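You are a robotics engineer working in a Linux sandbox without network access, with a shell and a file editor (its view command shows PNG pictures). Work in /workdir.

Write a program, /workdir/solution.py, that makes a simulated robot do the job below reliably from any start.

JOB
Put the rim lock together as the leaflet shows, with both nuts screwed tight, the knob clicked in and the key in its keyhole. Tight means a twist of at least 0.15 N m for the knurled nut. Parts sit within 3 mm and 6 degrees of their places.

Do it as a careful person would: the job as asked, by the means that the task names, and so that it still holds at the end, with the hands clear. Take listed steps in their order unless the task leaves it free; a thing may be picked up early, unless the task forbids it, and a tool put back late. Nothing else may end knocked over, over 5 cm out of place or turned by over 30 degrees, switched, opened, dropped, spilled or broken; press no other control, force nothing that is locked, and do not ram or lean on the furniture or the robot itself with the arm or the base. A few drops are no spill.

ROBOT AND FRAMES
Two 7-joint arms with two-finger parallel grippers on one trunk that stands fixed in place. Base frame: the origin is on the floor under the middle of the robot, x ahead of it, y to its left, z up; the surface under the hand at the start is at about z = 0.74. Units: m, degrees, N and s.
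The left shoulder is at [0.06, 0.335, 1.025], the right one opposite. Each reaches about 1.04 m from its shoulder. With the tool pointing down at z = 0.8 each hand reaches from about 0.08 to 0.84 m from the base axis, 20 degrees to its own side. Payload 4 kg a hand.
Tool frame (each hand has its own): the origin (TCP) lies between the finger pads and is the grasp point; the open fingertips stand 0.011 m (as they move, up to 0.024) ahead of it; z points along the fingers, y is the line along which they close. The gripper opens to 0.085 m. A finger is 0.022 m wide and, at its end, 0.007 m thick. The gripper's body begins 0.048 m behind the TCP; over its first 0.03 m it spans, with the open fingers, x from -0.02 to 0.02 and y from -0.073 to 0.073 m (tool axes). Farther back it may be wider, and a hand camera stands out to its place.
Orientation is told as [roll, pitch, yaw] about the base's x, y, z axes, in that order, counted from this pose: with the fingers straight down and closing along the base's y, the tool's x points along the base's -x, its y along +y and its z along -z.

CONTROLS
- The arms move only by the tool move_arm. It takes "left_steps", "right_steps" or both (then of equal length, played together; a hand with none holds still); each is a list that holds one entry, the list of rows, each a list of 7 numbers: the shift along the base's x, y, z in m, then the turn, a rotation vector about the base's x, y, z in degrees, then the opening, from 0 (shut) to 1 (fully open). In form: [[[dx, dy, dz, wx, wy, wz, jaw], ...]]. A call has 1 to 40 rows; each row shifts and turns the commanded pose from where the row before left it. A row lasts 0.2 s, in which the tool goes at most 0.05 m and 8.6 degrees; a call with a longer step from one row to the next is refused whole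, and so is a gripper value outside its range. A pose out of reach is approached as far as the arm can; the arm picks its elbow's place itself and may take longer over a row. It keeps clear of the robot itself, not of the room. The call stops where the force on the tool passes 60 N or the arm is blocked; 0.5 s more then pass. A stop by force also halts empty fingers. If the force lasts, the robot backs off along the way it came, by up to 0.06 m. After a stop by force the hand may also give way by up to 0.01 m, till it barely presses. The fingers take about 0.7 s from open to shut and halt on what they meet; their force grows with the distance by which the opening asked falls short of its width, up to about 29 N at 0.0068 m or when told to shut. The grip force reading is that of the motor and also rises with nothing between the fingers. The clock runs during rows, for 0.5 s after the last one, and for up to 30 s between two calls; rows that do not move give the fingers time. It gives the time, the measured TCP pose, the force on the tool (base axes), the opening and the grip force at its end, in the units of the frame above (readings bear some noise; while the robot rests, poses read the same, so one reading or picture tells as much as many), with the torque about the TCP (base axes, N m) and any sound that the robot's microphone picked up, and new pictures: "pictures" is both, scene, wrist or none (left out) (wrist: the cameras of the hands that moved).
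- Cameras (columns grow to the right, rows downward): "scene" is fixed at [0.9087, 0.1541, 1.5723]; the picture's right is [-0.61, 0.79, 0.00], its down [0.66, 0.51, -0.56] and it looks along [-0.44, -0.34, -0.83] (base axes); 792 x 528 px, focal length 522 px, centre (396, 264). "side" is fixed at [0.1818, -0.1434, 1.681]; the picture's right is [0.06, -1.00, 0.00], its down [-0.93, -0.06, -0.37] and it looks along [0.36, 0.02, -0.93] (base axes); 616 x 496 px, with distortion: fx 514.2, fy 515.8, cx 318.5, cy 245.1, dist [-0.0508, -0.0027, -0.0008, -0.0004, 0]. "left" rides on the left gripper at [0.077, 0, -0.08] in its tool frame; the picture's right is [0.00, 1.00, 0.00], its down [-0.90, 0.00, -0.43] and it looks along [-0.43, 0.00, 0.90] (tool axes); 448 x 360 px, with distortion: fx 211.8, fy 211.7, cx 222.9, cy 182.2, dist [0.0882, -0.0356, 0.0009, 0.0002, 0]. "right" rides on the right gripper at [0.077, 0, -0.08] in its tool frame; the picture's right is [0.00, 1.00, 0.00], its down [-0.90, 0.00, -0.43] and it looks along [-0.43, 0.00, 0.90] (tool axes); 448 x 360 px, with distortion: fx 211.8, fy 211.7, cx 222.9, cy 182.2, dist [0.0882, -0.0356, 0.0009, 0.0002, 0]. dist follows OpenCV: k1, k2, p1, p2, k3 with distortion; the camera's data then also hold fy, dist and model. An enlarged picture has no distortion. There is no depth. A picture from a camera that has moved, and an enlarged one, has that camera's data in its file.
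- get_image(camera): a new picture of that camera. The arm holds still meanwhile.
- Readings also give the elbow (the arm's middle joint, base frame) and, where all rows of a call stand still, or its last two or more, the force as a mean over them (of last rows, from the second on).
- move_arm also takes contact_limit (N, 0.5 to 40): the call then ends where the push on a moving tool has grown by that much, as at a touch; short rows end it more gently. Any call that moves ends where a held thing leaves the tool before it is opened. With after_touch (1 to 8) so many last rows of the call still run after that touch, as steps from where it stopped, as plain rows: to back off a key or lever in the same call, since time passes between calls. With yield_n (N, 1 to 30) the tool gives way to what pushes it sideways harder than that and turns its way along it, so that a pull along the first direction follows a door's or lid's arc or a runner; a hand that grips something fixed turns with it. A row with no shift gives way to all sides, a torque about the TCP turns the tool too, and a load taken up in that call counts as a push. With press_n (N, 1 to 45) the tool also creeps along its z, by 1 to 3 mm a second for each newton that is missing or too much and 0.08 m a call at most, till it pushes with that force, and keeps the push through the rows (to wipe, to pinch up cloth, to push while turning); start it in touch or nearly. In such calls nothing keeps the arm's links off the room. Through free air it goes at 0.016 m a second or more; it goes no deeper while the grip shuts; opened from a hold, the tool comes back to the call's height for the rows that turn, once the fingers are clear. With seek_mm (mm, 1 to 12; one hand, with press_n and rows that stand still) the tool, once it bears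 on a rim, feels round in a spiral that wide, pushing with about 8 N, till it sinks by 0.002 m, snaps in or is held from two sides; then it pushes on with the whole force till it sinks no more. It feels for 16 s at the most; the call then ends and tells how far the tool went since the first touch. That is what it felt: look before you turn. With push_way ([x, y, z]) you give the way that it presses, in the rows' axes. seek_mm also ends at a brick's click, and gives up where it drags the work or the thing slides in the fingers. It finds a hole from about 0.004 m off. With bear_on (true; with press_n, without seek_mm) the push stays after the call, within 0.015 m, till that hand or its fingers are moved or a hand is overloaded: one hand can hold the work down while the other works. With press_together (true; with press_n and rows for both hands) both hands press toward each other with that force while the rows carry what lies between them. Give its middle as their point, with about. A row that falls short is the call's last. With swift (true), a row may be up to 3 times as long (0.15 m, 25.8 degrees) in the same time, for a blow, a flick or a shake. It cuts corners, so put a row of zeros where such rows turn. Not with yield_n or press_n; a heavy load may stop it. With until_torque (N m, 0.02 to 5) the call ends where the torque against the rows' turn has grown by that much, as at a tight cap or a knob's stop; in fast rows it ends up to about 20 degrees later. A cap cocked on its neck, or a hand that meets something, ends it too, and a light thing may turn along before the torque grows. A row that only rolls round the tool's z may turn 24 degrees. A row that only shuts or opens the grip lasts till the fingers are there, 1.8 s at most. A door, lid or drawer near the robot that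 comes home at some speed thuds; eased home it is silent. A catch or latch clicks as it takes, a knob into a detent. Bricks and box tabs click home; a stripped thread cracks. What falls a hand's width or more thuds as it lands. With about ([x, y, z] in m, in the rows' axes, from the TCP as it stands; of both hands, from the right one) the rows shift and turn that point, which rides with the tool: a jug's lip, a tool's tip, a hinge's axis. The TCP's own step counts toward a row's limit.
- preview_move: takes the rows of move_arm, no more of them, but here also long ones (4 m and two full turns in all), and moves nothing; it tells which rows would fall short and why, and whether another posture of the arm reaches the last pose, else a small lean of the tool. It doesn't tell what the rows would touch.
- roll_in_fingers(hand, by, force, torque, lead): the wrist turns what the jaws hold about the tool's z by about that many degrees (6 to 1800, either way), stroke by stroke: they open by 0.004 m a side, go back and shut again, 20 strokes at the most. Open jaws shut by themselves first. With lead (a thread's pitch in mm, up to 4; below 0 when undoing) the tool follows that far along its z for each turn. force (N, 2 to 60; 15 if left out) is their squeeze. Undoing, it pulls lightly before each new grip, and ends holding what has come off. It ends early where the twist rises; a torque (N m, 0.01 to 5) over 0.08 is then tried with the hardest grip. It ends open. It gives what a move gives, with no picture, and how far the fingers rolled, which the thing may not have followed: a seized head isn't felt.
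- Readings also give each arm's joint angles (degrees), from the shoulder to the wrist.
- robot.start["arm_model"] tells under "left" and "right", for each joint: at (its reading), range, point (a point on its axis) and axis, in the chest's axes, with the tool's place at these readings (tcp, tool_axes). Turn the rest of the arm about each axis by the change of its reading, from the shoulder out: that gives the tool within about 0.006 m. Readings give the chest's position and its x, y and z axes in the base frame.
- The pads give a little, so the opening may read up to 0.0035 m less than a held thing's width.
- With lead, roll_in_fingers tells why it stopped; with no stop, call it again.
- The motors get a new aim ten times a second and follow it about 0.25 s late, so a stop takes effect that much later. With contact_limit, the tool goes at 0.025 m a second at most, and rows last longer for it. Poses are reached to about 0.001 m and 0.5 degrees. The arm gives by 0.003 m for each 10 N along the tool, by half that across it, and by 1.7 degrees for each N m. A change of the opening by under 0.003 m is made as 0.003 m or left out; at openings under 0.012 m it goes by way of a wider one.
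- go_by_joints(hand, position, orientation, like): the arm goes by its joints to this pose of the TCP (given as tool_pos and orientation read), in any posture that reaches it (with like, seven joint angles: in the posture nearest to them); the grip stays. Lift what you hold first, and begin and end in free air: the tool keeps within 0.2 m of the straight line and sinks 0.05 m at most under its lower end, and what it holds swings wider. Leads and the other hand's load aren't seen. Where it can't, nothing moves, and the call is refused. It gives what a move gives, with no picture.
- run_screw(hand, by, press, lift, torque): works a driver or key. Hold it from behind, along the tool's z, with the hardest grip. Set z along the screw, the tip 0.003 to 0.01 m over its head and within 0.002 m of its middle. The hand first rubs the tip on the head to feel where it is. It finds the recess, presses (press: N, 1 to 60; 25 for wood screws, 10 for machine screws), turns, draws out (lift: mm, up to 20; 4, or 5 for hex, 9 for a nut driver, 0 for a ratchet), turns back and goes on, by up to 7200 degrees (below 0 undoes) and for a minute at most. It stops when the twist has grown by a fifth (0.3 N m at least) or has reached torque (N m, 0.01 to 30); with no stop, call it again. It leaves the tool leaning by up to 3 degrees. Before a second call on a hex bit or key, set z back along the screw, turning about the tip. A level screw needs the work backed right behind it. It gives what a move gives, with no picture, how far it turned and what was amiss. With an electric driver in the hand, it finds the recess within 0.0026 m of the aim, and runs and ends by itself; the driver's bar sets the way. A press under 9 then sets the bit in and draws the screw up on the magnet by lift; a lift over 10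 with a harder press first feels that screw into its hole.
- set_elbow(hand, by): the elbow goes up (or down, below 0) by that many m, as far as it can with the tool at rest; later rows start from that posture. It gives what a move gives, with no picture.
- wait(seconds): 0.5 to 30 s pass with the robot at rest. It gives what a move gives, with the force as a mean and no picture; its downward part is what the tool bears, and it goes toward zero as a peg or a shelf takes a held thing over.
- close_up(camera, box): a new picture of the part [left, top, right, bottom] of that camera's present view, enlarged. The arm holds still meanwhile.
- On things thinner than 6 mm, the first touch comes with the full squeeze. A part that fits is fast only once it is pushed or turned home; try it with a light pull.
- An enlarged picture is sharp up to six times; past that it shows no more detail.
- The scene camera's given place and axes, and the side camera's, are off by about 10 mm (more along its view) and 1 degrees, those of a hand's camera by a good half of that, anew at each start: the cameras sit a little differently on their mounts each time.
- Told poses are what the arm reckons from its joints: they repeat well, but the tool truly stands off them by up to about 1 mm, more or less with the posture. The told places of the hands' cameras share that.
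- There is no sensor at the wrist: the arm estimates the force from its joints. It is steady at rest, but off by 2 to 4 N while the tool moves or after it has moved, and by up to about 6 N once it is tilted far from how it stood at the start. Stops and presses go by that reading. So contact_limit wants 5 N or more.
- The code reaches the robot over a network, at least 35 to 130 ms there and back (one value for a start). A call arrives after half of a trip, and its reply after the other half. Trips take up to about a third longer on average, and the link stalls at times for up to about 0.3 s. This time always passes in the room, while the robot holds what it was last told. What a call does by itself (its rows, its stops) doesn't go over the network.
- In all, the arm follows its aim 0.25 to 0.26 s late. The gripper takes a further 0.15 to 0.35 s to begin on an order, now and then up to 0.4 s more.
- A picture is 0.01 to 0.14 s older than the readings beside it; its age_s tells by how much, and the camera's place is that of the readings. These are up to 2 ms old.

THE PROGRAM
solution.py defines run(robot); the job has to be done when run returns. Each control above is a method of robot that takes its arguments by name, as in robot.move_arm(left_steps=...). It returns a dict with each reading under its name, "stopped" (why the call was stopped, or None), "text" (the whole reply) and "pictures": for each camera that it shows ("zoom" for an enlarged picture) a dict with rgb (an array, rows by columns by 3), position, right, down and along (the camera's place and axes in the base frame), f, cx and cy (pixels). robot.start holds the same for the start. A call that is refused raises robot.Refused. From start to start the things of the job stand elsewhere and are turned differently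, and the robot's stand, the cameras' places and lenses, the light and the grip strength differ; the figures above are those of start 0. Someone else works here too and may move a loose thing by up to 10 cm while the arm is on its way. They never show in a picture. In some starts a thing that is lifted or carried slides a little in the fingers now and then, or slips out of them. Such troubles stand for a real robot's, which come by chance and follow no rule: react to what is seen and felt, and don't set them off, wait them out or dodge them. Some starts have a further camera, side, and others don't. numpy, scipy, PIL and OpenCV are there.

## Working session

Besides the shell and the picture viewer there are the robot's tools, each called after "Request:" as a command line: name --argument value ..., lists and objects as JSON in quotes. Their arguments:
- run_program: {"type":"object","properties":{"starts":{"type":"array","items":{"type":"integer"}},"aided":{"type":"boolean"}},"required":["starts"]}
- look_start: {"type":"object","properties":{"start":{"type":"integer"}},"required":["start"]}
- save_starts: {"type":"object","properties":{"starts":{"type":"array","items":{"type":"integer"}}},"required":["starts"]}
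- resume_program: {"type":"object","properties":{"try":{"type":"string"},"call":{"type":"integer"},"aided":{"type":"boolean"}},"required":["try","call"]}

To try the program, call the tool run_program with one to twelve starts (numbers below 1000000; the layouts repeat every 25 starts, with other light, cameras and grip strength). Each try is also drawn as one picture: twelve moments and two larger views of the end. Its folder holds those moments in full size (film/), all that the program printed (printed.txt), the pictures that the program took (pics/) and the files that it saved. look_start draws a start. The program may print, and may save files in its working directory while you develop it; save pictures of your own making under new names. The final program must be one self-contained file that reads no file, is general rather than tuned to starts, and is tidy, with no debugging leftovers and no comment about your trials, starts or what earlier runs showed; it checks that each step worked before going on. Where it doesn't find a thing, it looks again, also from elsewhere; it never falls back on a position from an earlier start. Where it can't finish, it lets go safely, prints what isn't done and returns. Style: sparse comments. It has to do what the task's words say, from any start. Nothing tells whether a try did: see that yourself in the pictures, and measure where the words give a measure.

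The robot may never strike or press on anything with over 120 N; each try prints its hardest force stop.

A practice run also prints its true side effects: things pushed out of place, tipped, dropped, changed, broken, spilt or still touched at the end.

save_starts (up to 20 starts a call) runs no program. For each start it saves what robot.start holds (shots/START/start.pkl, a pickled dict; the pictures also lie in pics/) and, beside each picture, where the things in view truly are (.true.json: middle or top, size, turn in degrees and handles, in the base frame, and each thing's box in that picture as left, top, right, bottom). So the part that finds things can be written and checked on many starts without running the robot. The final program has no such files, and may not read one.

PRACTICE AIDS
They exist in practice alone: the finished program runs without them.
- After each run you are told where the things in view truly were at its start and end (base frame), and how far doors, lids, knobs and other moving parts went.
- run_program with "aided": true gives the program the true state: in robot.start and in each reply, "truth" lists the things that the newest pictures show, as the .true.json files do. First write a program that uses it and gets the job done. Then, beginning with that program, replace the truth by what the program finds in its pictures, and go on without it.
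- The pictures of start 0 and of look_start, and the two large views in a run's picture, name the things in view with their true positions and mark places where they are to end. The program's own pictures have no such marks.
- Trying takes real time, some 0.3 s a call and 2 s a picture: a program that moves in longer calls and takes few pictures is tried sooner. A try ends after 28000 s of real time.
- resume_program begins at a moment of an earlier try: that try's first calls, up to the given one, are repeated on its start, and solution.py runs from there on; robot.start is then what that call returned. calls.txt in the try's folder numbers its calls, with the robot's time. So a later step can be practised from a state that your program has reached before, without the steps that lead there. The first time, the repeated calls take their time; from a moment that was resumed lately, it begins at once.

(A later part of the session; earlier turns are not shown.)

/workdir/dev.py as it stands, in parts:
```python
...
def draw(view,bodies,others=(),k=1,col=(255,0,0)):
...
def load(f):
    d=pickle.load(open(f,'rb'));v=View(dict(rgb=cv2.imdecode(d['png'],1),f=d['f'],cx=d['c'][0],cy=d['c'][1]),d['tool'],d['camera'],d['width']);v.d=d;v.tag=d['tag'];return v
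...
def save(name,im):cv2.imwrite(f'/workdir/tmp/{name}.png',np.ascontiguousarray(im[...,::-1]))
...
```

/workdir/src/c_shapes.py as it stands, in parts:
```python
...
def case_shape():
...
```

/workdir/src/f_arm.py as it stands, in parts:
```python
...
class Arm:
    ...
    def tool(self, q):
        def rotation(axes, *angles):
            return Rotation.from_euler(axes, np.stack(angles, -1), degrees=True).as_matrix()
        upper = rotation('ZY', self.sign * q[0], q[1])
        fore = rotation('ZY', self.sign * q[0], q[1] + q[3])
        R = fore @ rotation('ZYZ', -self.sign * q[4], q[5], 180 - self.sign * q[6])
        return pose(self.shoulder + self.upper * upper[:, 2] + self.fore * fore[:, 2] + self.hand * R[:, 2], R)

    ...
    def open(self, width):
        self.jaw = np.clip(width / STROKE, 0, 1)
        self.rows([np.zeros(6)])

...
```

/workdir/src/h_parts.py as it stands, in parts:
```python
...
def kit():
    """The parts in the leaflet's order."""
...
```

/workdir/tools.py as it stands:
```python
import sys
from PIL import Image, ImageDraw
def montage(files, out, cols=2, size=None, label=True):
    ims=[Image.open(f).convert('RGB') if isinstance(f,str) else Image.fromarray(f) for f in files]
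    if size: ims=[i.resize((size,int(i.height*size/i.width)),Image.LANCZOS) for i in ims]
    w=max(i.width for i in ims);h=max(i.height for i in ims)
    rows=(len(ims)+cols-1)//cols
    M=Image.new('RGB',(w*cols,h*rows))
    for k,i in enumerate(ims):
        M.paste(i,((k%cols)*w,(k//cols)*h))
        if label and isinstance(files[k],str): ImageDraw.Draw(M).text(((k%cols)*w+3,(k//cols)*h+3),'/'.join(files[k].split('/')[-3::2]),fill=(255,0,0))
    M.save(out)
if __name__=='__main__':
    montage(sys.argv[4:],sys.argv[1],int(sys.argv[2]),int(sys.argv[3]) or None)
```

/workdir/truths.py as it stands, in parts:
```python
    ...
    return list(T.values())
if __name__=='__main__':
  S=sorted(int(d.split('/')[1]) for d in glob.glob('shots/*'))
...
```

```bash
cd /workdir; cat > tmp/t3.py <<'E'
from dev import *
np.set_printoptions(precision=2,suppress=True,linewidth=200)
o=pickle.load(open('runs/013_start0/out.pkl','rb'));T0=o[0][1]
rv=lambda A,B:Rotation.from_matrix(A[:3,:3]@B[:3,:3].T).as_rotvec(degrees=True)
for tag,A,T,q,F in o:
    if tag=='up':continue
    print(tag,(A-T0)[:3,3]*1e3,rv(A,T0),'|',(T-T0)[:3,3]*1e3 if tag!='down' else (T-A)[:3,3]*1e3,rv(T,T0) if tag!='down' else rv(T,A),q)
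E
./py tmp/t3.py
```

```text
0 [0. 0. 0.] [0. 0. 0.] | [ 0.  -0.5 -0.3] [ 0.06 -0.13 -0.2 ] [  21.7   40.4    1.5   75.2   -1.1   64.3 -130.2]
p0 [0.2 0.  0. ] [0. 0. 0.] | [ 0.1 -0.5 -0.2] [ 0.06 -0.13 -0.2 ] [  21.7   40.4    1.5   75.2   -1.1   64.3 -130.2]
p0 [0.4 0.  0. ] [0. 0. 0.] | [ 0.1 -0.5 -0.2] [ 0.06 -0.13 -0.2 ] [  21.7   40.4    1.5   75.2   -1.1   64.3 -130.2]
p0 [0.6 0.  0. ] [0. 0. 0.] | [ 0.1 -0.5 -0.2] [ 0.06 -0.13 -0.2 ] [  21.7   40.4    1.5   75.2   -1.1   64.3 -130.2]
p0 [0.8 0.  0. ] [0. 0. 0.] | [ 0.5  0.  -0.2] [ 0.06 -0.13 -0.2 ] [  21.7   40.5    1.6   75.    -1.1   64.4 -130.2]
p0 [1. 0. 0.] [0. 0. 0.] | [0.6 0.  0.1] [ 0.06 -0.13 -0.2 ] [  21.7   40.5    1.6   75.    -1.1   64.5 -130.2]
p0 [1.2 0.  0. ] [0. 0. 0.] | [0.6 0.  0. ] [ 0.06 -0.13 -0.2 ] [  21.7   40.5    1.6   75.    -1.1   64.5 -130.2]
p0 [1.4 0.  0. ] [0. 0. 0.] | [0.6 0.  0. ] [ 0.06 -0.13 -0.2 ] [  21.7   40.5    1.6   75.    -1.1   64.5 -130.2]
p0 [1.6 0.  0. ] [0. 0. 0.] | [ 2.3 -0.3  0.1] [ 0.06 -0.13 -0.2 ] [  21.6   40.7    1.6   74.6   -1.2   64.6 -130.1]
p0 [1.8 0.  0. ] [0. 0. 0.] | [ 2.2 -0.2  0.1] [ 0.06 -0.13 -0.2 ] [  21.7   40.6    1.6   74.7   -1.2   64.6 -130.1]
p0 [2. 0. 0.] [0. 0. 0.] | [ 2.2 -0.2  0.2] [ 0.06 -0.13 -0.2 ] [  21.7   40.6    1.6   74.7   -1.2   64.6 -130.1]
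p0 [2.2 0.  0. ] [0. 0. 0.] | [ 2.2 -0.2  0.1] [ 0.06 -0.13 -0.2 ] [  21.7   40.6    1.6   74.7   -1.2   64.6 -130.1]
p0 [2.4 0.  0. ] [0. 0. 0.] | [ 2.2 -0.2  0.1] [ 0.06 -0.13 -0.2 ] [  21.7   40.6    1.6   74.7   -1.2   64.6 -130.1]
p0 [2.6 0.  0. ] [0. 0. 0.] | [ 2.2 -0.2  0.1] [ 0.06 -0.13 -0.2 ] [  21.7   40.6    1.6   74.7   -1.2   64.6 -130.1]
p0 [2.8 0.  0. ] [0. 0. 0.] | [2.9 0.5 0.2] [ 0.06 -0.13 -0.2 ] [  21.7   40.8    1.6   74.4   -1.2   64.7 -130.2]
p0 [3. 0. 0.] [0. 0. 0.] | [2.9 0.4 0.2] [ 0.06 -0.13 -0.2 ] [  21.7   40.8    1.6   74.4   -1.2   64.7 -130.2]
p0 [3.2 0.  0. ] [0. 0. 0.] | [2.9 0.4 0.3] [ 0.06 -0.13 -0.2 ] [  21.7   40.8    1.6   74.4   -1.2   64.7 -130.2]
p0 [3.4 0.  0. ] [0. 0. 0.] | [ 3.5 -0.7  0.1] [ 0.06 -0.13 -0.2 ] [  21.6   40.8    1.6   74.3   -1.2   64.8 -130. ]
p0 [3.6 0.  0. ] [0. 0. 0.] | [ 3.4 -0.6 -0.1] [ 0.06 -0.13 -0.2 ] [  21.6   40.8    1.6   74.3   -1.2   64.8 -130.1]
p0 [3.8 0.  0. ] [0. 0. 0.] | [ 3.4 -0.6  0. ] [ 0.06 -0.13 -0.2 ] [  21.6   40.8    1.6   74.3   -1.2   64.8 -130.1]
p0 [4. 0. 0.] [0. 0. 0.] | [ 3.4 -0.6  0. ] [ 0.06 -0.13 -0.2 ] [  21.6   40.8    1.6   74.3   -1.2   64.8 -130.1]
p0 [4.2 0.  0. ] [0. 0. 0.] | [4.4 0.1 0. ] [ 0.06 -0.13 -0.2 ] [  21.6   40.9    1.6   74.1   -1.2   64.9 -130.1]
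p0 [4.4 0.  0. ] [0. 0. 0.] | [4.4 0.1 0.1] [ 0.06 -0.13 -0.2 ] [  21.6   40.9    1.6   74.1   -1.2   64.9 -130.1]
p0 [4.6 0.  0. ] [0. 0. 0.] | [4.4 0.1 0.1] [ 0.06 -0.13 -0.2 ] [  21.6   40.9    1.6   74.1   -1.2   64.9 -130.1]
p0 [4.8 0.  0. ] [0. 0. 0.] | [4.4 0.1 0.1] [ 0.06 -0.13 -0.2 ] [  21.6   40.9    1.6   74.1   -1.2   64.9 -130.1]
p1 [4.8 0.2 0. ] [0. 0. 0.] | [4.4 0.1 0.1] [ 0.06 -0.13 -0.2 ] [  21.6   40.9    1.6   74.1   -1.2   64.9 -130.1]
p1 [4.8 0.4 0. ] [0. 0. 0.] | [4.4 0.1 0.1] [ 0.06 -0.13 -0.2 ] [  21.6   40.9    1.6   74.1   -1.2   64.9 -130.1]
p1 [4.8 0.6 0. ] [0. 0. 0.] | [4.4 0.1 0.1] [ 0.06 -0.13 -0.2 ] [  21.6   40.9    1.6   74.1   -1.2   64.9 -130.1]
p1 [4.8 0.8 0. ] [0. 0. 0.] | [5.  0.9 0. ] [ 0.06 -0.13 -0.2 ] [  21.7   41.1    1.6   73.8   -1.2   65.  -130.1]
p1 [4.8 1.  0. ] [0. 0. 0.] | [5.  0.9 0.1] [ 0.06 -0.13 -0.2 ] [  21.7   41.     1.6   73.9   -1.2   65.  -130.1]
p1 [4.8 1.2 0. ] [0. 0. 0.] | [5.  0.9 0.1] [ 0.06 -0.13 -0.2 ] [  21.7   41.     1.6   73.9   -1.2   65.  -130.1]
p1 [4.8 1.4 0. ] [0. 0. 0.] | [ 4.4  1.8 -0.1] [ 0.06 -0.13 -0.2 ] [  21.8   41.     1.6   73.9   -1.2   65.  -130.2]
p1 [4.8 1.6 0. ] [0. 0. 0.] | [4.4 1.7 0.1] [ 0.06 -0.13 -0.2 ] [  21.8   41.     1.6   73.9   -1.2   65.  -130.2]
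p1 [4.8 1.8 0. ] [0. 0. 0.] | [4.4 1.7 0. ] [ 0.06 -0.13 -0.2 ] [  21.8   41.     1.6   73.9   -1.2   65.  -130.2]
p1 [4.8 2.  0. ] [0. 0. 0.] | [4.4 1.7 0. ] [ 0.06 -0.13 -0.2 ] [  21.8   41.     1.6   73.9   -1.2   65.  -130.2]
p1 [4.8 2.2 0. ] [0. 0. 0.] | [4.4 1.7 0. ] [ 0.06 -0.13 -0.2 ] [  21.8   41.     1.6   73.9   -1.2   65.  -130.2]
p1 [4.8 2.4 0. ] [0. 0. 0.] | [5.2 2.1 0. ] [ 0.09 -0.03 -0.2 ] [  21.8   41.1    1.6   73.7   -1.2   65.1 -130.2]
p1 [4.8 2.6 0. ] [0. 0. 0.] | [ 4.9  3.1 -0.2] [ 0.06 -0.13 -0.2 ] [  21.9   41.1    1.6   73.8   -1.2   65.  -130.3]
p1 [4.8 2.8 0. ] [0. 0. 0.] | [4.9 3.  0. ] [ 0.06 -0.13 -0.2 ] [  21.9   41.1    1.6   73.8   -1.2   65.1 -130.3]
p1 [4.8 3.  0. ] [0. 0. 0.] | [ 4.9  3.  -0.1] [ 0.06 -0.13 -0.2 ] [  21.9   41.1    1.6   73.8   -1.2   65.  -130.3]
p1 [4.8 3.2 0. ] [0. 0. 0.] | [ 4.9  3.  -0.1] [ 0.06 -0.13 -0.2 ] [  21.9   41.1    1.6   73.8   -1.2   65.  -130.3]
p1 [4.8 3.4 0. ] [0. 0. 0.] | [ 4.9  3.  -0.1] [ 0.06 -0.13 -0.2 ] [  21.9   41.1    1.6   73.8   -1.2   65.1 -130.3]
p1 [4.8 3.6 0. ] [0. 0. 0.] | [ 4.9  3.  -0.1] [ 0.06 -0.13 -0.2 ] [  21.9   41.1    1.6   73.8   -1.2   65.  -130.3]
p1 [4.8 3.8 0. ] [0. 0. 0.] | [ 4.9  3.  -0.1] [ 0.06 -0.13 -0.2 ] [  21.9   41.1    1.6   73.8   -1.2   65.  -130.3]
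p1 [4.8 4.  0. ] [0. 0. 0.] | [ 4.9  4.5 -0.1] [ 0.06 -0.13 -0.2 ] [  22.    41.2    1.7   73.6   -1.2   65.1 -130.4]
p1 [4.8 4.2 0. ] [0. 0. 0.] | [ 4.9  4.5 -0.1] [ 0.06 -0.13 -0.2 ] [  22.    41.2    1.6   73.6   -1.2   65.1 -130.4]
p1 [4.8 4.4 0. ] [0. 0. 0.] | [ 5.   4.5 -0.1] [ 0.06 -0.13 -0.2 ] [  22.    41.2    1.6   73.6   -1.2   65.1 -130.4]
p1 [4.8 4.6 0. ] [0. 0. 0.] | [ 5.   4.5 -0.1] [ 0.06 -0.13 -0.2 ] [  22.    41.2    1.6   73.6   -1.2   65.1 -130.4]
p1 [4.8 4.8 0. ] [0. 0. 0.] | [ 4.9  4.5 -0.1] [ 0.06 -0.13 -0.2 ] [  22.    41.2    1.6   73.6   -1.2   65.1 -130.4]
p2 [4.8 4.8 0.2] [0. 0. 0.] | [ 4.9  4.5 -0.1] [ 0.06 -0.13 -0.2 ] [  22.    41.2    1.6   73.6   -1.2   65.1 -130.4]
p2 [4.8 4.8 0.4] [0. 0. 0.] | [ 4.9  4.5 -0.1] [ 0.06 -0.13 -0.2 ] [  22.    41.2    1.6   73.6   -1.2   65.1 -130.4]
p2 [4.8 4.8 0.6] [0. 0. 0.] | [ 4.9  4.5 -0.1] [ 0.06 -0.13 -0.2 ] [  22.    41.2    1.6   73.6   -1.2   65.1 -130.4]
p2 [4.8 4.8 0.8] [0. 0. 0.] | [4.7 4.3 1.1] [ 0.06 -0.13 -0.2 ] [  22.    41.1    1.7   73.5   -1.2   65.3 -130.4]
p2 [4.8 4.8 1. ] [0. 0. 0.] | [4.8 4.3 1. ] [ 0.06 -0.13 -0.2 ] [  22.    41.1    1.7   73.5   -1.2   65.3 -130.4]
p2 [4.8 4.8 1.2] [0. 0. 0.] | [4.7 4.3 1. ] [ 0.06 -0.13 -0.2 ] [  22.    41.1    1.7   73.5   -1.2   65.3 -130.4]
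p2 [4.8 4.8 1.4] [0. 0. 0.] | [4.7 4.3 1. ] [ 0.06 -0.13 -0.2 ] [  22.    41.1    1.7   73.5   -1.2   65.3 -130.4]
p2 [4.8 4.8 1.6] [0. 0. 0.] | [4.7 4.3 1. ] [ 0.06 -0.13 -0.2 ] [  22.    41.1    1.7   73.5   -1.2   65.3 -130.4]
p2 [4.8 4.8 1.8] [0. 0. 0.] | [4.8 4.4 2.2] [ 0.06 -0.13 -0.2 ] [  22.    41.1    1.7   73.4   -1.2   65.4 -130.4]
p2 [4.8 4.8 2. ] [0. 0. 0.] | [4.8 4.4 2.1] [ 0.06 -0.13 -0.2 ] [  22.    41.1    1.7   73.4   -1.2   65.4 -130.4]
p2 [4.8 4.8 2.2] [0. 0. 0.] | [4.8 4.4 2.1] [ 0.06 -0.13 -0.2 ] [  22.    41.1    1.7   73.4   -1.2   65.4 -130.4]
p2 [4.8 4.8 2.4] [0. 0. 0.] | [4.8 4.4 2.1] [ 0.06 -0.13 -0.2 ] [  22.    41.1    1.7   73.4   -1.2   65.4 -130.4]
p2 [4.8 4.8 2.6] [0. 0. 0.] | [4.8 4.4 2.1] [ 0.06 -0.13 -0.2 ] [  22.    41.1    1.7   73.4   -1.2   65.4 -130.4]
p2 [4.8 4.8 2.8] [0. 0. 0.] | [5.  4.3 2.9] [ 0.06 -0.13 -0.2 ] [  22.    41.     1.7   73.4   -1.2   65.6 -130.4]
p2 [4.8 4.8 3. ] [0. 0. 0.] | [5.  4.3 2.8] [ 0.06 -0.13 -0.2 ] [  22.    41.     1.7   73.4   -1.2   65.6 -130.4]
p2 [4.8 4.8 3.2] [0. 0. 0.] | [5.  4.3 2.8] [ 0.06 -0.13 -0.2 ] [  22.    41.     1.7   73.4   -1.2   65.6 -130.4]
p2 [4.8 4.8 3.4] [0. 0. 0.] | [5.  4.3 2.8] [ 0.06 -0.13 -0.2 ] [  22.    41.     1.7   73.4   -1.2   65.6 -130.4]
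p2 [4.8 4.8 3.6] [0. 0. 0.] | [5.  4.3 2.8] [ 0.06 -0.13 -0.2 ] [  22.    41.     1.7   73.4   -1.2   65.6 -130.4]
p2 [4.8 4.8 3.8] [0. 0. 0.] | [4.9 4.5 4.1] [ 0.06 -0.13 -0.2 ] [  22.    40.9    1.7   73.3   -1.2   65.7 -130.4]
p2 [4.8 4.8 4. ] [0. 0. 0.] | [4.8 4.5 4. ] [ 0.06 -0.13 -0.2 ] [  22.    40.9    1.7   73.3   -1.2   65.7 -130.4]
p2 [4.8 4.8 4.2] [0. 0. 0.] | [4.8 4.5 4. ] [ 0.06 -0.13 -0.2 ] [  22.    40.9    1.7   73.3   -1.2   65.7 -130.4]
p2 [4.8 4.8 4.4] [0. 0. 0.] | [4.8 4.5 4. ] [ 0.06 -0.13 -0.2 ] [  22.    40.9    1.7   73.3   -1.2   65.7 -130.4]
p2 [4.8 4.8 4.6] [0. 0. 0.] | [4.8 4.5 4. ] [ 0.06 -0.13 -0.2 ] [  22.    40.9    1.7   73.3   -1.2   65.7 -130.4]
p2 [4.8 4.8 4.8] [0. 0. 0.] | [4.8 4.5 5.2] [ 0.06 -0.13 -0.2 ] [  22.    40.9    1.7   73.2   -1.2   65.8 -130.4]
r0 [4.8 4.8 4.8] [ 0.1 -0.  -0. ] | [4.7 4.5 5.1] [ 0.06 -0.13 -0.2 ] [  22.    40.9    1.7   73.2   -1.2   65.8 -130.4]
r0 [4.8 4.8 4.8] [ 0.2  0.  -0. ] | [4.7 4.5 5.1] [ 0.06 -0.13 -0.2 ] [  22.    40.9    1.7   73.2   -1.2   65.8 -130.4]
r0 [4.8 4.8 4.8] [ 0.3 -0.  -0. ] | [4.7 4.5 5.1] [ 0.06 -0.13 -0.2 ] [  22.    40.9    1.7   73.2   -1.2   65.8 -130.4]
r0 [4.8 4.8 4.8] [ 0.4 -0.  -0. ] | [4.7 4.4 5.1] [ 0.06 -0.13 -0.2 ] [  22.    40.9    1.7   73.2   -1.2   65.8 -130.4]
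r0 [4.8 4.8 4.8] [ 0.5  0.  -0. ] | [4.8 4.4 5. ] [ 0.51  0.24 -0.2 ] [  21.6   41.     1.5   73.    -1.6   66.1 -130.1]
r0 [4.8 4.8 4.8] [ 0.6  0.  -0. ] | [4.7 4.4 5.1] [ 0.42  0.27 -0.2 ] [  21.6   41.     1.5   73.    -1.6   66.1 -130.1]
r0 [4.8 4.8 4.8] [ 0.7  0.  -0. ] | [4.6 4.4 5.2] [ 0.79 -0.18 -0.2 ] [  21.5   40.6    1.4   73.7   -1.7   65.3 -129.9]
r0 [4.8 4.8 4.8] [ 0.8  0.  -0. ] | [4.6 4.3 5.2] [ 0.79 -0.18 -0.2 ] [  21.5   40.6    1.4   73.7   -1.7   65.3 -129.9]
r0 [4.8 4.8 4.8] [ 0.9  0.  -0. ] | [4.6 4.3 5.1] [ 0.79 -0.18 -0.2 ] [  21.5   40.6    1.4   73.7   -1.7   65.3 -129.9]
r0 [4.8 4.8 4.8] [ 1. -0. -0.] | [4.7 4.3 5.1] [ 0.79 -0.18 -0.2 ] [  21.5   40.6    1.4   73.7   -1.7   65.3 -129.9]
r0 [4.8 4.8 4.8] [ 1.1 -0.  -0. ] | [4.7 4.2 5.1] [ 1.11  0.13 -0.2 ] [  21.1   40.8    1.2   73.5   -2.1   65.5 -129.5]
r0 [4.8 4.8 4.8] [ 1.2 -0.  -0. ] | [4.7 4.3 5.1] [ 1.11  0.13 -0.2 ] [  21.1   40.8    1.2   73.5   -2.1   65.5 -129.6]
r0 [4.8 4.8 4.8] [ 1.3  0.  -0. ] | [4.7 4.3 5.2] [ 1.11  0.13 -0.2 ] [  21.1   40.7    1.2   73.5   -2.1   65.5 -129.6]
r0 [4.8 4.8 4.8] [ 1.4  0.  -0. ] | [4.7 4.3 5.2] [ 1.11  0.13 -0.2 ] [  21.1   40.7    1.2   73.5   -2.1   65.5 -129.6]
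r1 [4.8 4.8 4.8] [ 1.4  0.1 -0. ] | [4.7 4.3 5.2] [ 1.11  0.13 -0.2 ] [  21.1   40.7    1.2   73.5   -2.1   65.5 -129.6]
r1 [4.8 4.8 4.8] [ 1.4  0.2 -0. ] | [4.7 4.3 5.2] [ 1.11  0.13 -0.2 ] [  21.1   40.7    1.2   73.5   -2.1   65.5 -129.6]
r1 [4.8 4.8 4.8] [ 1.4  0.3 -0. ] | [4.7 4.3 5.2] [ 1.11  0.13 -0.2 ] [  21.1   40.7    1.2   73.5   -2.1   65.5 -129.6]
r1 [4.8 4.8 4.8] [ 1.4  0.4 -0. ] | [4.4 4.9 5.1] [ 1.53  0.4  -0.19] [  20.8   40.8    0.9   73.3   -2.4   65.7 -129.3]
r1 [4.8 4.8 4.8] [ 1.4   0.5  -0.01] | [4.4 5.  5. ] [ 1.53  0.4  -0.19] [  20.8   40.8    1.    73.3   -2.4   65.7 -129.3]
r1 [4.8 4.8 4.8] [ 1.4   0.6  -0.01] | [4.4 5.  5.1] [ 1.53  0.4  -0.19] [  20.8   40.8    1.    73.3   -2.4   65.7 -129.3]
r1 [4.8 4.8 4.8] [ 1.4   0.7  -0.01] | [4.3 5.  5.1] [ 1.53  0.4  -0.19] [  20.8   40.8    1.    73.3   -2.4   65.7 -129.3]
r1 [4.8 4.8 4.8] [ 1.4   0.8  -0.01] | [4.5 5.1 5. ] [ 1.26  0.82 -0.19] [  21.    41.2    1.1   72.6   -2.3   66.5 -129.4]
r1 [4.8 4.8 4.8] [ 1.4   0.9  -0.01] | [4.4 5.  5.1] [ 1.26  0.82 -0.19] [  21.    41.2    1.1   72.7   -2.3   66.5 -129.4]
r1 [4.8 4.8 4.8] [ 1.4   1.   -0.01] | [4.4 5.  5.1] [ 1.26  0.82 -0.19] [  21.    41.2    1.1   72.7   -2.3   66.5 -129.4]
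r1 [4.8 4.8 4.8] [ 1.4   1.1  -0.01] | [4.4 5.  5.1] [ 1.26  0.82 -0.19] [  21.    41.2    1.1   72.7   -2.3   66.5 -129.4]
r1 [4.8 4.8 4.8] [ 1.4   1.2  -0.01] | [4.4 5.  5.1] [ 1.58  1.12 -0.18] [  20.6   41.3    0.8   72.4   -2.7   66.8 -129.1]
r1 [4.8 4.8 4.8] [ 1.4   1.3  -0.02] | [4.5 4.9 5. ] [ 1.58  1.12 -0.18] [  20.6   41.3    0.8   72.4   -2.7   66.8 -129.1]
r1 [4.8 4.8 4.8] [ 1.4   1.4  -0.02] | [4.5 4.9 5.1] [ 1.31  1.54 -0.19] [  20.7   41.6    0.9   71.8   -2.6   67.6 -129.2]
r2 [4.8 4.8 4.8] [1.4  1.4  0.08] | [4.6 5.  5. ] [ 1.31  1.54 -0.19] [  20.7   41.6    0.9   71.8   -2.6   67.6 -129.2]
r2 [4.8 4.8 4.8] [1.4  1.4  0.18] | [4.6 4.9 5.1] [1.3  1.55 0.31] [  20.7   41.6    0.8   71.7   -2.5   67.6 -128.8]
r2 [4.8 4.8 4.8] [1.4  1.4  0.28] | [4.6 4.9 5. ] [1.3  1.55 0.31] [  20.7   41.7    0.8   71.7   -2.5   67.6 -128.8]
r2 [4.8 4.8 4.8] [1.4  1.4  0.38] | [4.6 4.9 5.1] [1.3  1.55 0.31] [  20.7   41.6    0.8   71.7   -2.5   67.6 -128.8]
r2 [4.8 4.8 4.8] [1.39 1.41 0.48] | [4.6 4.9 5.1] [1.3  1.55 0.31] [  20.7   41.6    0.8   71.7   -2.5   67.6 -128.8]
r2 [4.8 4.8 4.8] [1.39 1.41 0.58] | [4.6 4.9 5.1] [1.3  1.55 0.31] [  20.7   41.6    0.8   71.7   -2.5   67.6 -128.8]
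r2 [4.8 4.8 4.8] [1.39 1.41 0.68] | [4.6 4.9 5.1] [1.3  1.56 0.81] [  20.6   41.7    0.7   71.7   -2.4   67.7 -128.3]
r2 [4.8 4.8 4.8] [1.39 1.41 0.78] | [4.6 4.9 5. ] [1.3  1.56 0.81] [  20.6   41.7    0.7   71.7   -2.4   67.7 -128.3]
r2 [4.8 4.8 4.8] [1.39 1.41 0.88] | [4.6 4.9 5.1] [1.3  1.56 0.81] [  20.6   41.7    0.7   71.7   -2.4   67.7 -128.3]
r2 [4.8 4.8 4.8] [1.39 1.41 0.98] | [4.6 4.9 5.1] [1.3  1.56 0.81] [  20.6   41.7    0.7   71.7   -2.4   67.7 -128.3]
r2 [4.8 4.8 4.8] [1.39 1.41 1.08] | [4.6 4.9 5.1] [1.3  1.56 0.81] [  20.6   41.7    0.7   71.7   -2.4   67.7 -128.3]
r2 [4.8 4.8 4.8] [1.39 1.41 1.18] | [4.6 4.9 5.1] [1.29 1.56 1.31] [  20.6   41.7    0.6   71.7   -2.3   67.7 -127.9]
r2 [4.8 4.8 4.8] [1.38 1.42 1.28] | [4.6 4.9 5. ] [1.29 1.56 1.31] [  20.6   41.7    0.6   71.7   -2.3   67.7 -127.9]
r2 [4.8 4.8 4.8] [1.38 1.42 1.38] | [4.6 4.9 5.1] [1.29 1.56 1.31] [  20.6   41.7    0.6   71.7   -2.3   67.7 -127.9]
down [ 0.38 -0.4   1.92] [ 0.06 -0.31  0.21] | [ 0.22  0.2  -0.22] [-0.06  0.31  0.09] [  21.9   40.4    1.9   74.7   -1.4   64.8 -129.5]
down [ 3.91  2.84 -2.11] [-0.73 -0.36  0.02] | [-0.21 -0.54 -0.79] [ 0.02 -0.13  0.28] [  22.8   41.     2.6   74.6   -1.    64.3 -130.2]
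down [-6.98 -0.66 -3.74] [-0.42 -0.31 -0.18] | [-0.42 -0.04 -0.16] [ 0.13  0.1  -0.12] [  22.8   39.7    2.7   77.2   -1.6   63.  -130.3]
down [ 1.23  3.13 -0.39] [ 0.78 -0.38  0.2 ] | [ 0.17  0.07 -0.01] [ 0.16  0.04 -0.  ] [  22.1   40.4    2.5   75.3   -2.6   63.8 -128.9]
down [ 2.71  0.28 -2.23] [-0.53 -0.26  0.13] | [0.09 0.42 0.03] [-0.01  0.24  0.07] [  22.1   41.1    1.8   74.3   -0.7   64.8 -130.2]
down [-3.03 -0.63 -0.48] [0.31 0.12 0.2 ] | [ 0.23 -0.17  0.08] [ 0.07  0.06 -0.  ] [  21.7   40.1    1.7   75.7   -1.7   64.2 -129.4]
down [-1.96 -0.39  2.35] [ 0.86 -0.72  0.87] | [ 0.16  0.09 -0.35] [ 0.11  0.17 -0.17] [  21.5   39.5    1.7   76.5   -2.    63.1 -128.5]
down [4.04 2.34 0.79] [-0.18  0.84  1.12] | [0.46 0.16 0.11] [ 0.04 -0.04  0.07] [  22.    41.6    2.2   72.6   -1.8   66.6 -128.4]
down [5.4  3.95 1.07] [-0.69 -0.    0.38] | [-0.1  -0.05 -0.27] [-0.06  0.27 -0.08] [  23.    41.6    3.1   72.7   -1.6   66.3 -129.8]
down [-3.87  1.19  1.29] [ 0.4  -0.68 -0.38] | [-0.23 -0.49 -0.39] [-0.1   0.04 -0.02] [  22.    39.5    1.7   76.7   -1.3   63.1 -130.6]
down [-1.31 -3.51  5.22] [-0.28  0.19 -0.15] | [ 0.01  0.21 -0.52] [ 0.   -0.09 -0.25] [  21.9   40.1    2.2   74.9   -1.3   65.3 -130.1]
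down [4.75 3.96 1.9 ] [-1.26  0.03  0.39] | [ 0.25 -0.06 -0.1 ] [-0.16  0.16  0.01] [  23.2   41.6    2.8   72.4   -0.7   66.7 -130.5]
down [ 3.01 -1.85  5.47] [-0.76 -0.38  0.54] | [0.19 0.25 0.03] [-0.08 -0.17 -0.13] [  22.8   40.3    3.    74.3   -1.    65.2 -129.7]
down [0.15 6.01 0.57] [-0.36 -0.22 -0.63] | [ 0.05  0.19 -0.07] [-0.06 -0.05  0.03] [  23.5   40.7    3.2   74.5   -1.8   64.8 -130.9]
down [-3.83  1.89  1.74] [ 0.74 -0.43  0.97] | [ 0.03 -0.19 -0.14] [-0.02  0.07 -0.17] [  21.5   39.6    1.1   76.4   -1.4   63.4 -129.2]
down [-0.86  4.72 -1.3 ] [-0.42  0.14  0.59] | [ 0.46 -0.02 -0.5 ] [0.17 0.05 0.21] [  22.5   40.9    1.8   74.5   -1.1   64.8 -129.8]
down [ 0.48 -1.76 -4.02] [-0.8   0.29  0.57] | [-0.08  0.06 -0.38] [-0.17 -0.05  0.23] [  22.5   41.1    2.4   74.6   -0.8   64.9 -129.5]
down [-0.49 -3.22  2.62] [-0.73 -0.41  0.36] | [-0.11 -0.58  0.08] [ 0.07  0.33 -0.06] [  22.5   40.2    2.8   75.    -1.3   65.  -129.5]
down [-6.75  1.16 -1.74] [ 0.06 -0.04  0.12] | [-0.35  0.44 -0.66] [-0.   -0.08  0.18] [  22.9   39.8    2.8   76.9   -1.9   63.3 -129.6]
down [ 2.08 -2.28  4.26] [0.42 0.48 0.67] | [-0.08 -0.12 -0.06] [0.01 0.11 0.13] [  20.9   40.7    1.2   73.8   -1.5   66.  -128.6]
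down [2.36 2.53 0.23] [-0.82 -0.08 -0.44] | [ 0.04 -0.03  0.17] [ 0.12 -0.09 -0.16] [  22.7   40.9    2.4   74.    -0.9   65.2 -131.1]
down [-4.27  0.78 -1.71] [-0.59 -0.6   0.15] | [ 0.07 -0.28  0.01] [ 0.2   0.1  -0.25] [  22.8   39.9    2.5   76.5   -1.1   63.4 -130.5]
down [ 1.08  3.97 -0.04] [0.6  0.8  0.66] | [-0.18  0.03 -0.16] [-0.23 -0.09  0.14] [  22.    41.1    2.1   73.8   -2.1   65.7 -128.8]
down [-7.1   3.69  1.02] [0.24 0.21 0.22] | [-0.1   0.11  0.08] [-0.05  0.04  0.08] [  22.8   39.8    2.6   76.    -2.2   64.3 -129.6]
down [ 0.96 -1.08 -5.7 ] [-0.06 -0.46  0.62] | [ 0.14 -0.22  0.5 ] [0.12 0.02 0.08] [  22.3   40.6    2.9   75.9   -2.    63.2 -128.5]
```

```bash
cd /workdir; cat > show.py <<'E'
from dev import *
# show.py run n n n ... : overlays
K=kit();CS=case_shape()
def overlay(f,W=640,H=500):
    v=load(f);d=v.d;B=[]
    C=d.get('local');C=d.get('case') if C is None else C
    if C is not None:B.append((CS,C))
    for p,T in zip(K,d.get('poses',[])):
        if T is not None:B.append((p.shape,T))
    if 'held' in d:B.append((K[d['held'][0]].shape,v.tool@d['held'][1]))
    k=min(W/v.size[0],H/v.size[1])
    im=draw(v,B,v.hiding,k) if '-n' not in sys.argv else cv2.resize(v.rgb,None,fx=k,fy=k,interpolation=cv2.INTER_CUBIC)
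    o=np.zeros((H,W,3),'u1');o[:im.shape[0],:im.shape[1]]=im[:H,:W];cv2.putText(o,f[-8:-4]+' '+v.tag,(4,16),0,.55,(0,255,0),2);return o
if __name__=='__main__':
    a=[x for x in sys.argv[1:] if x!='-n']
    r=glob.glob(f'runs/{a[0]}')[0];n=len(a)-1;c=1 if n==1 else 2 if n<=4 else 3;W=1400//c if n>1 else 1100
    I=[overlay(f'{r}/v{int(i):03d}.pkl',W,int(W*.78)) for i in a[1:]]
    I+=[0*I[0]]*(-len(I)%c)
    save('a',np.vstack([np.hstack(I[i:i+c]) for i in range(0,len(I),c)]))
E
./py show.py 012_start6 13 14 15 16 17 18
```

```text
(no output)
```

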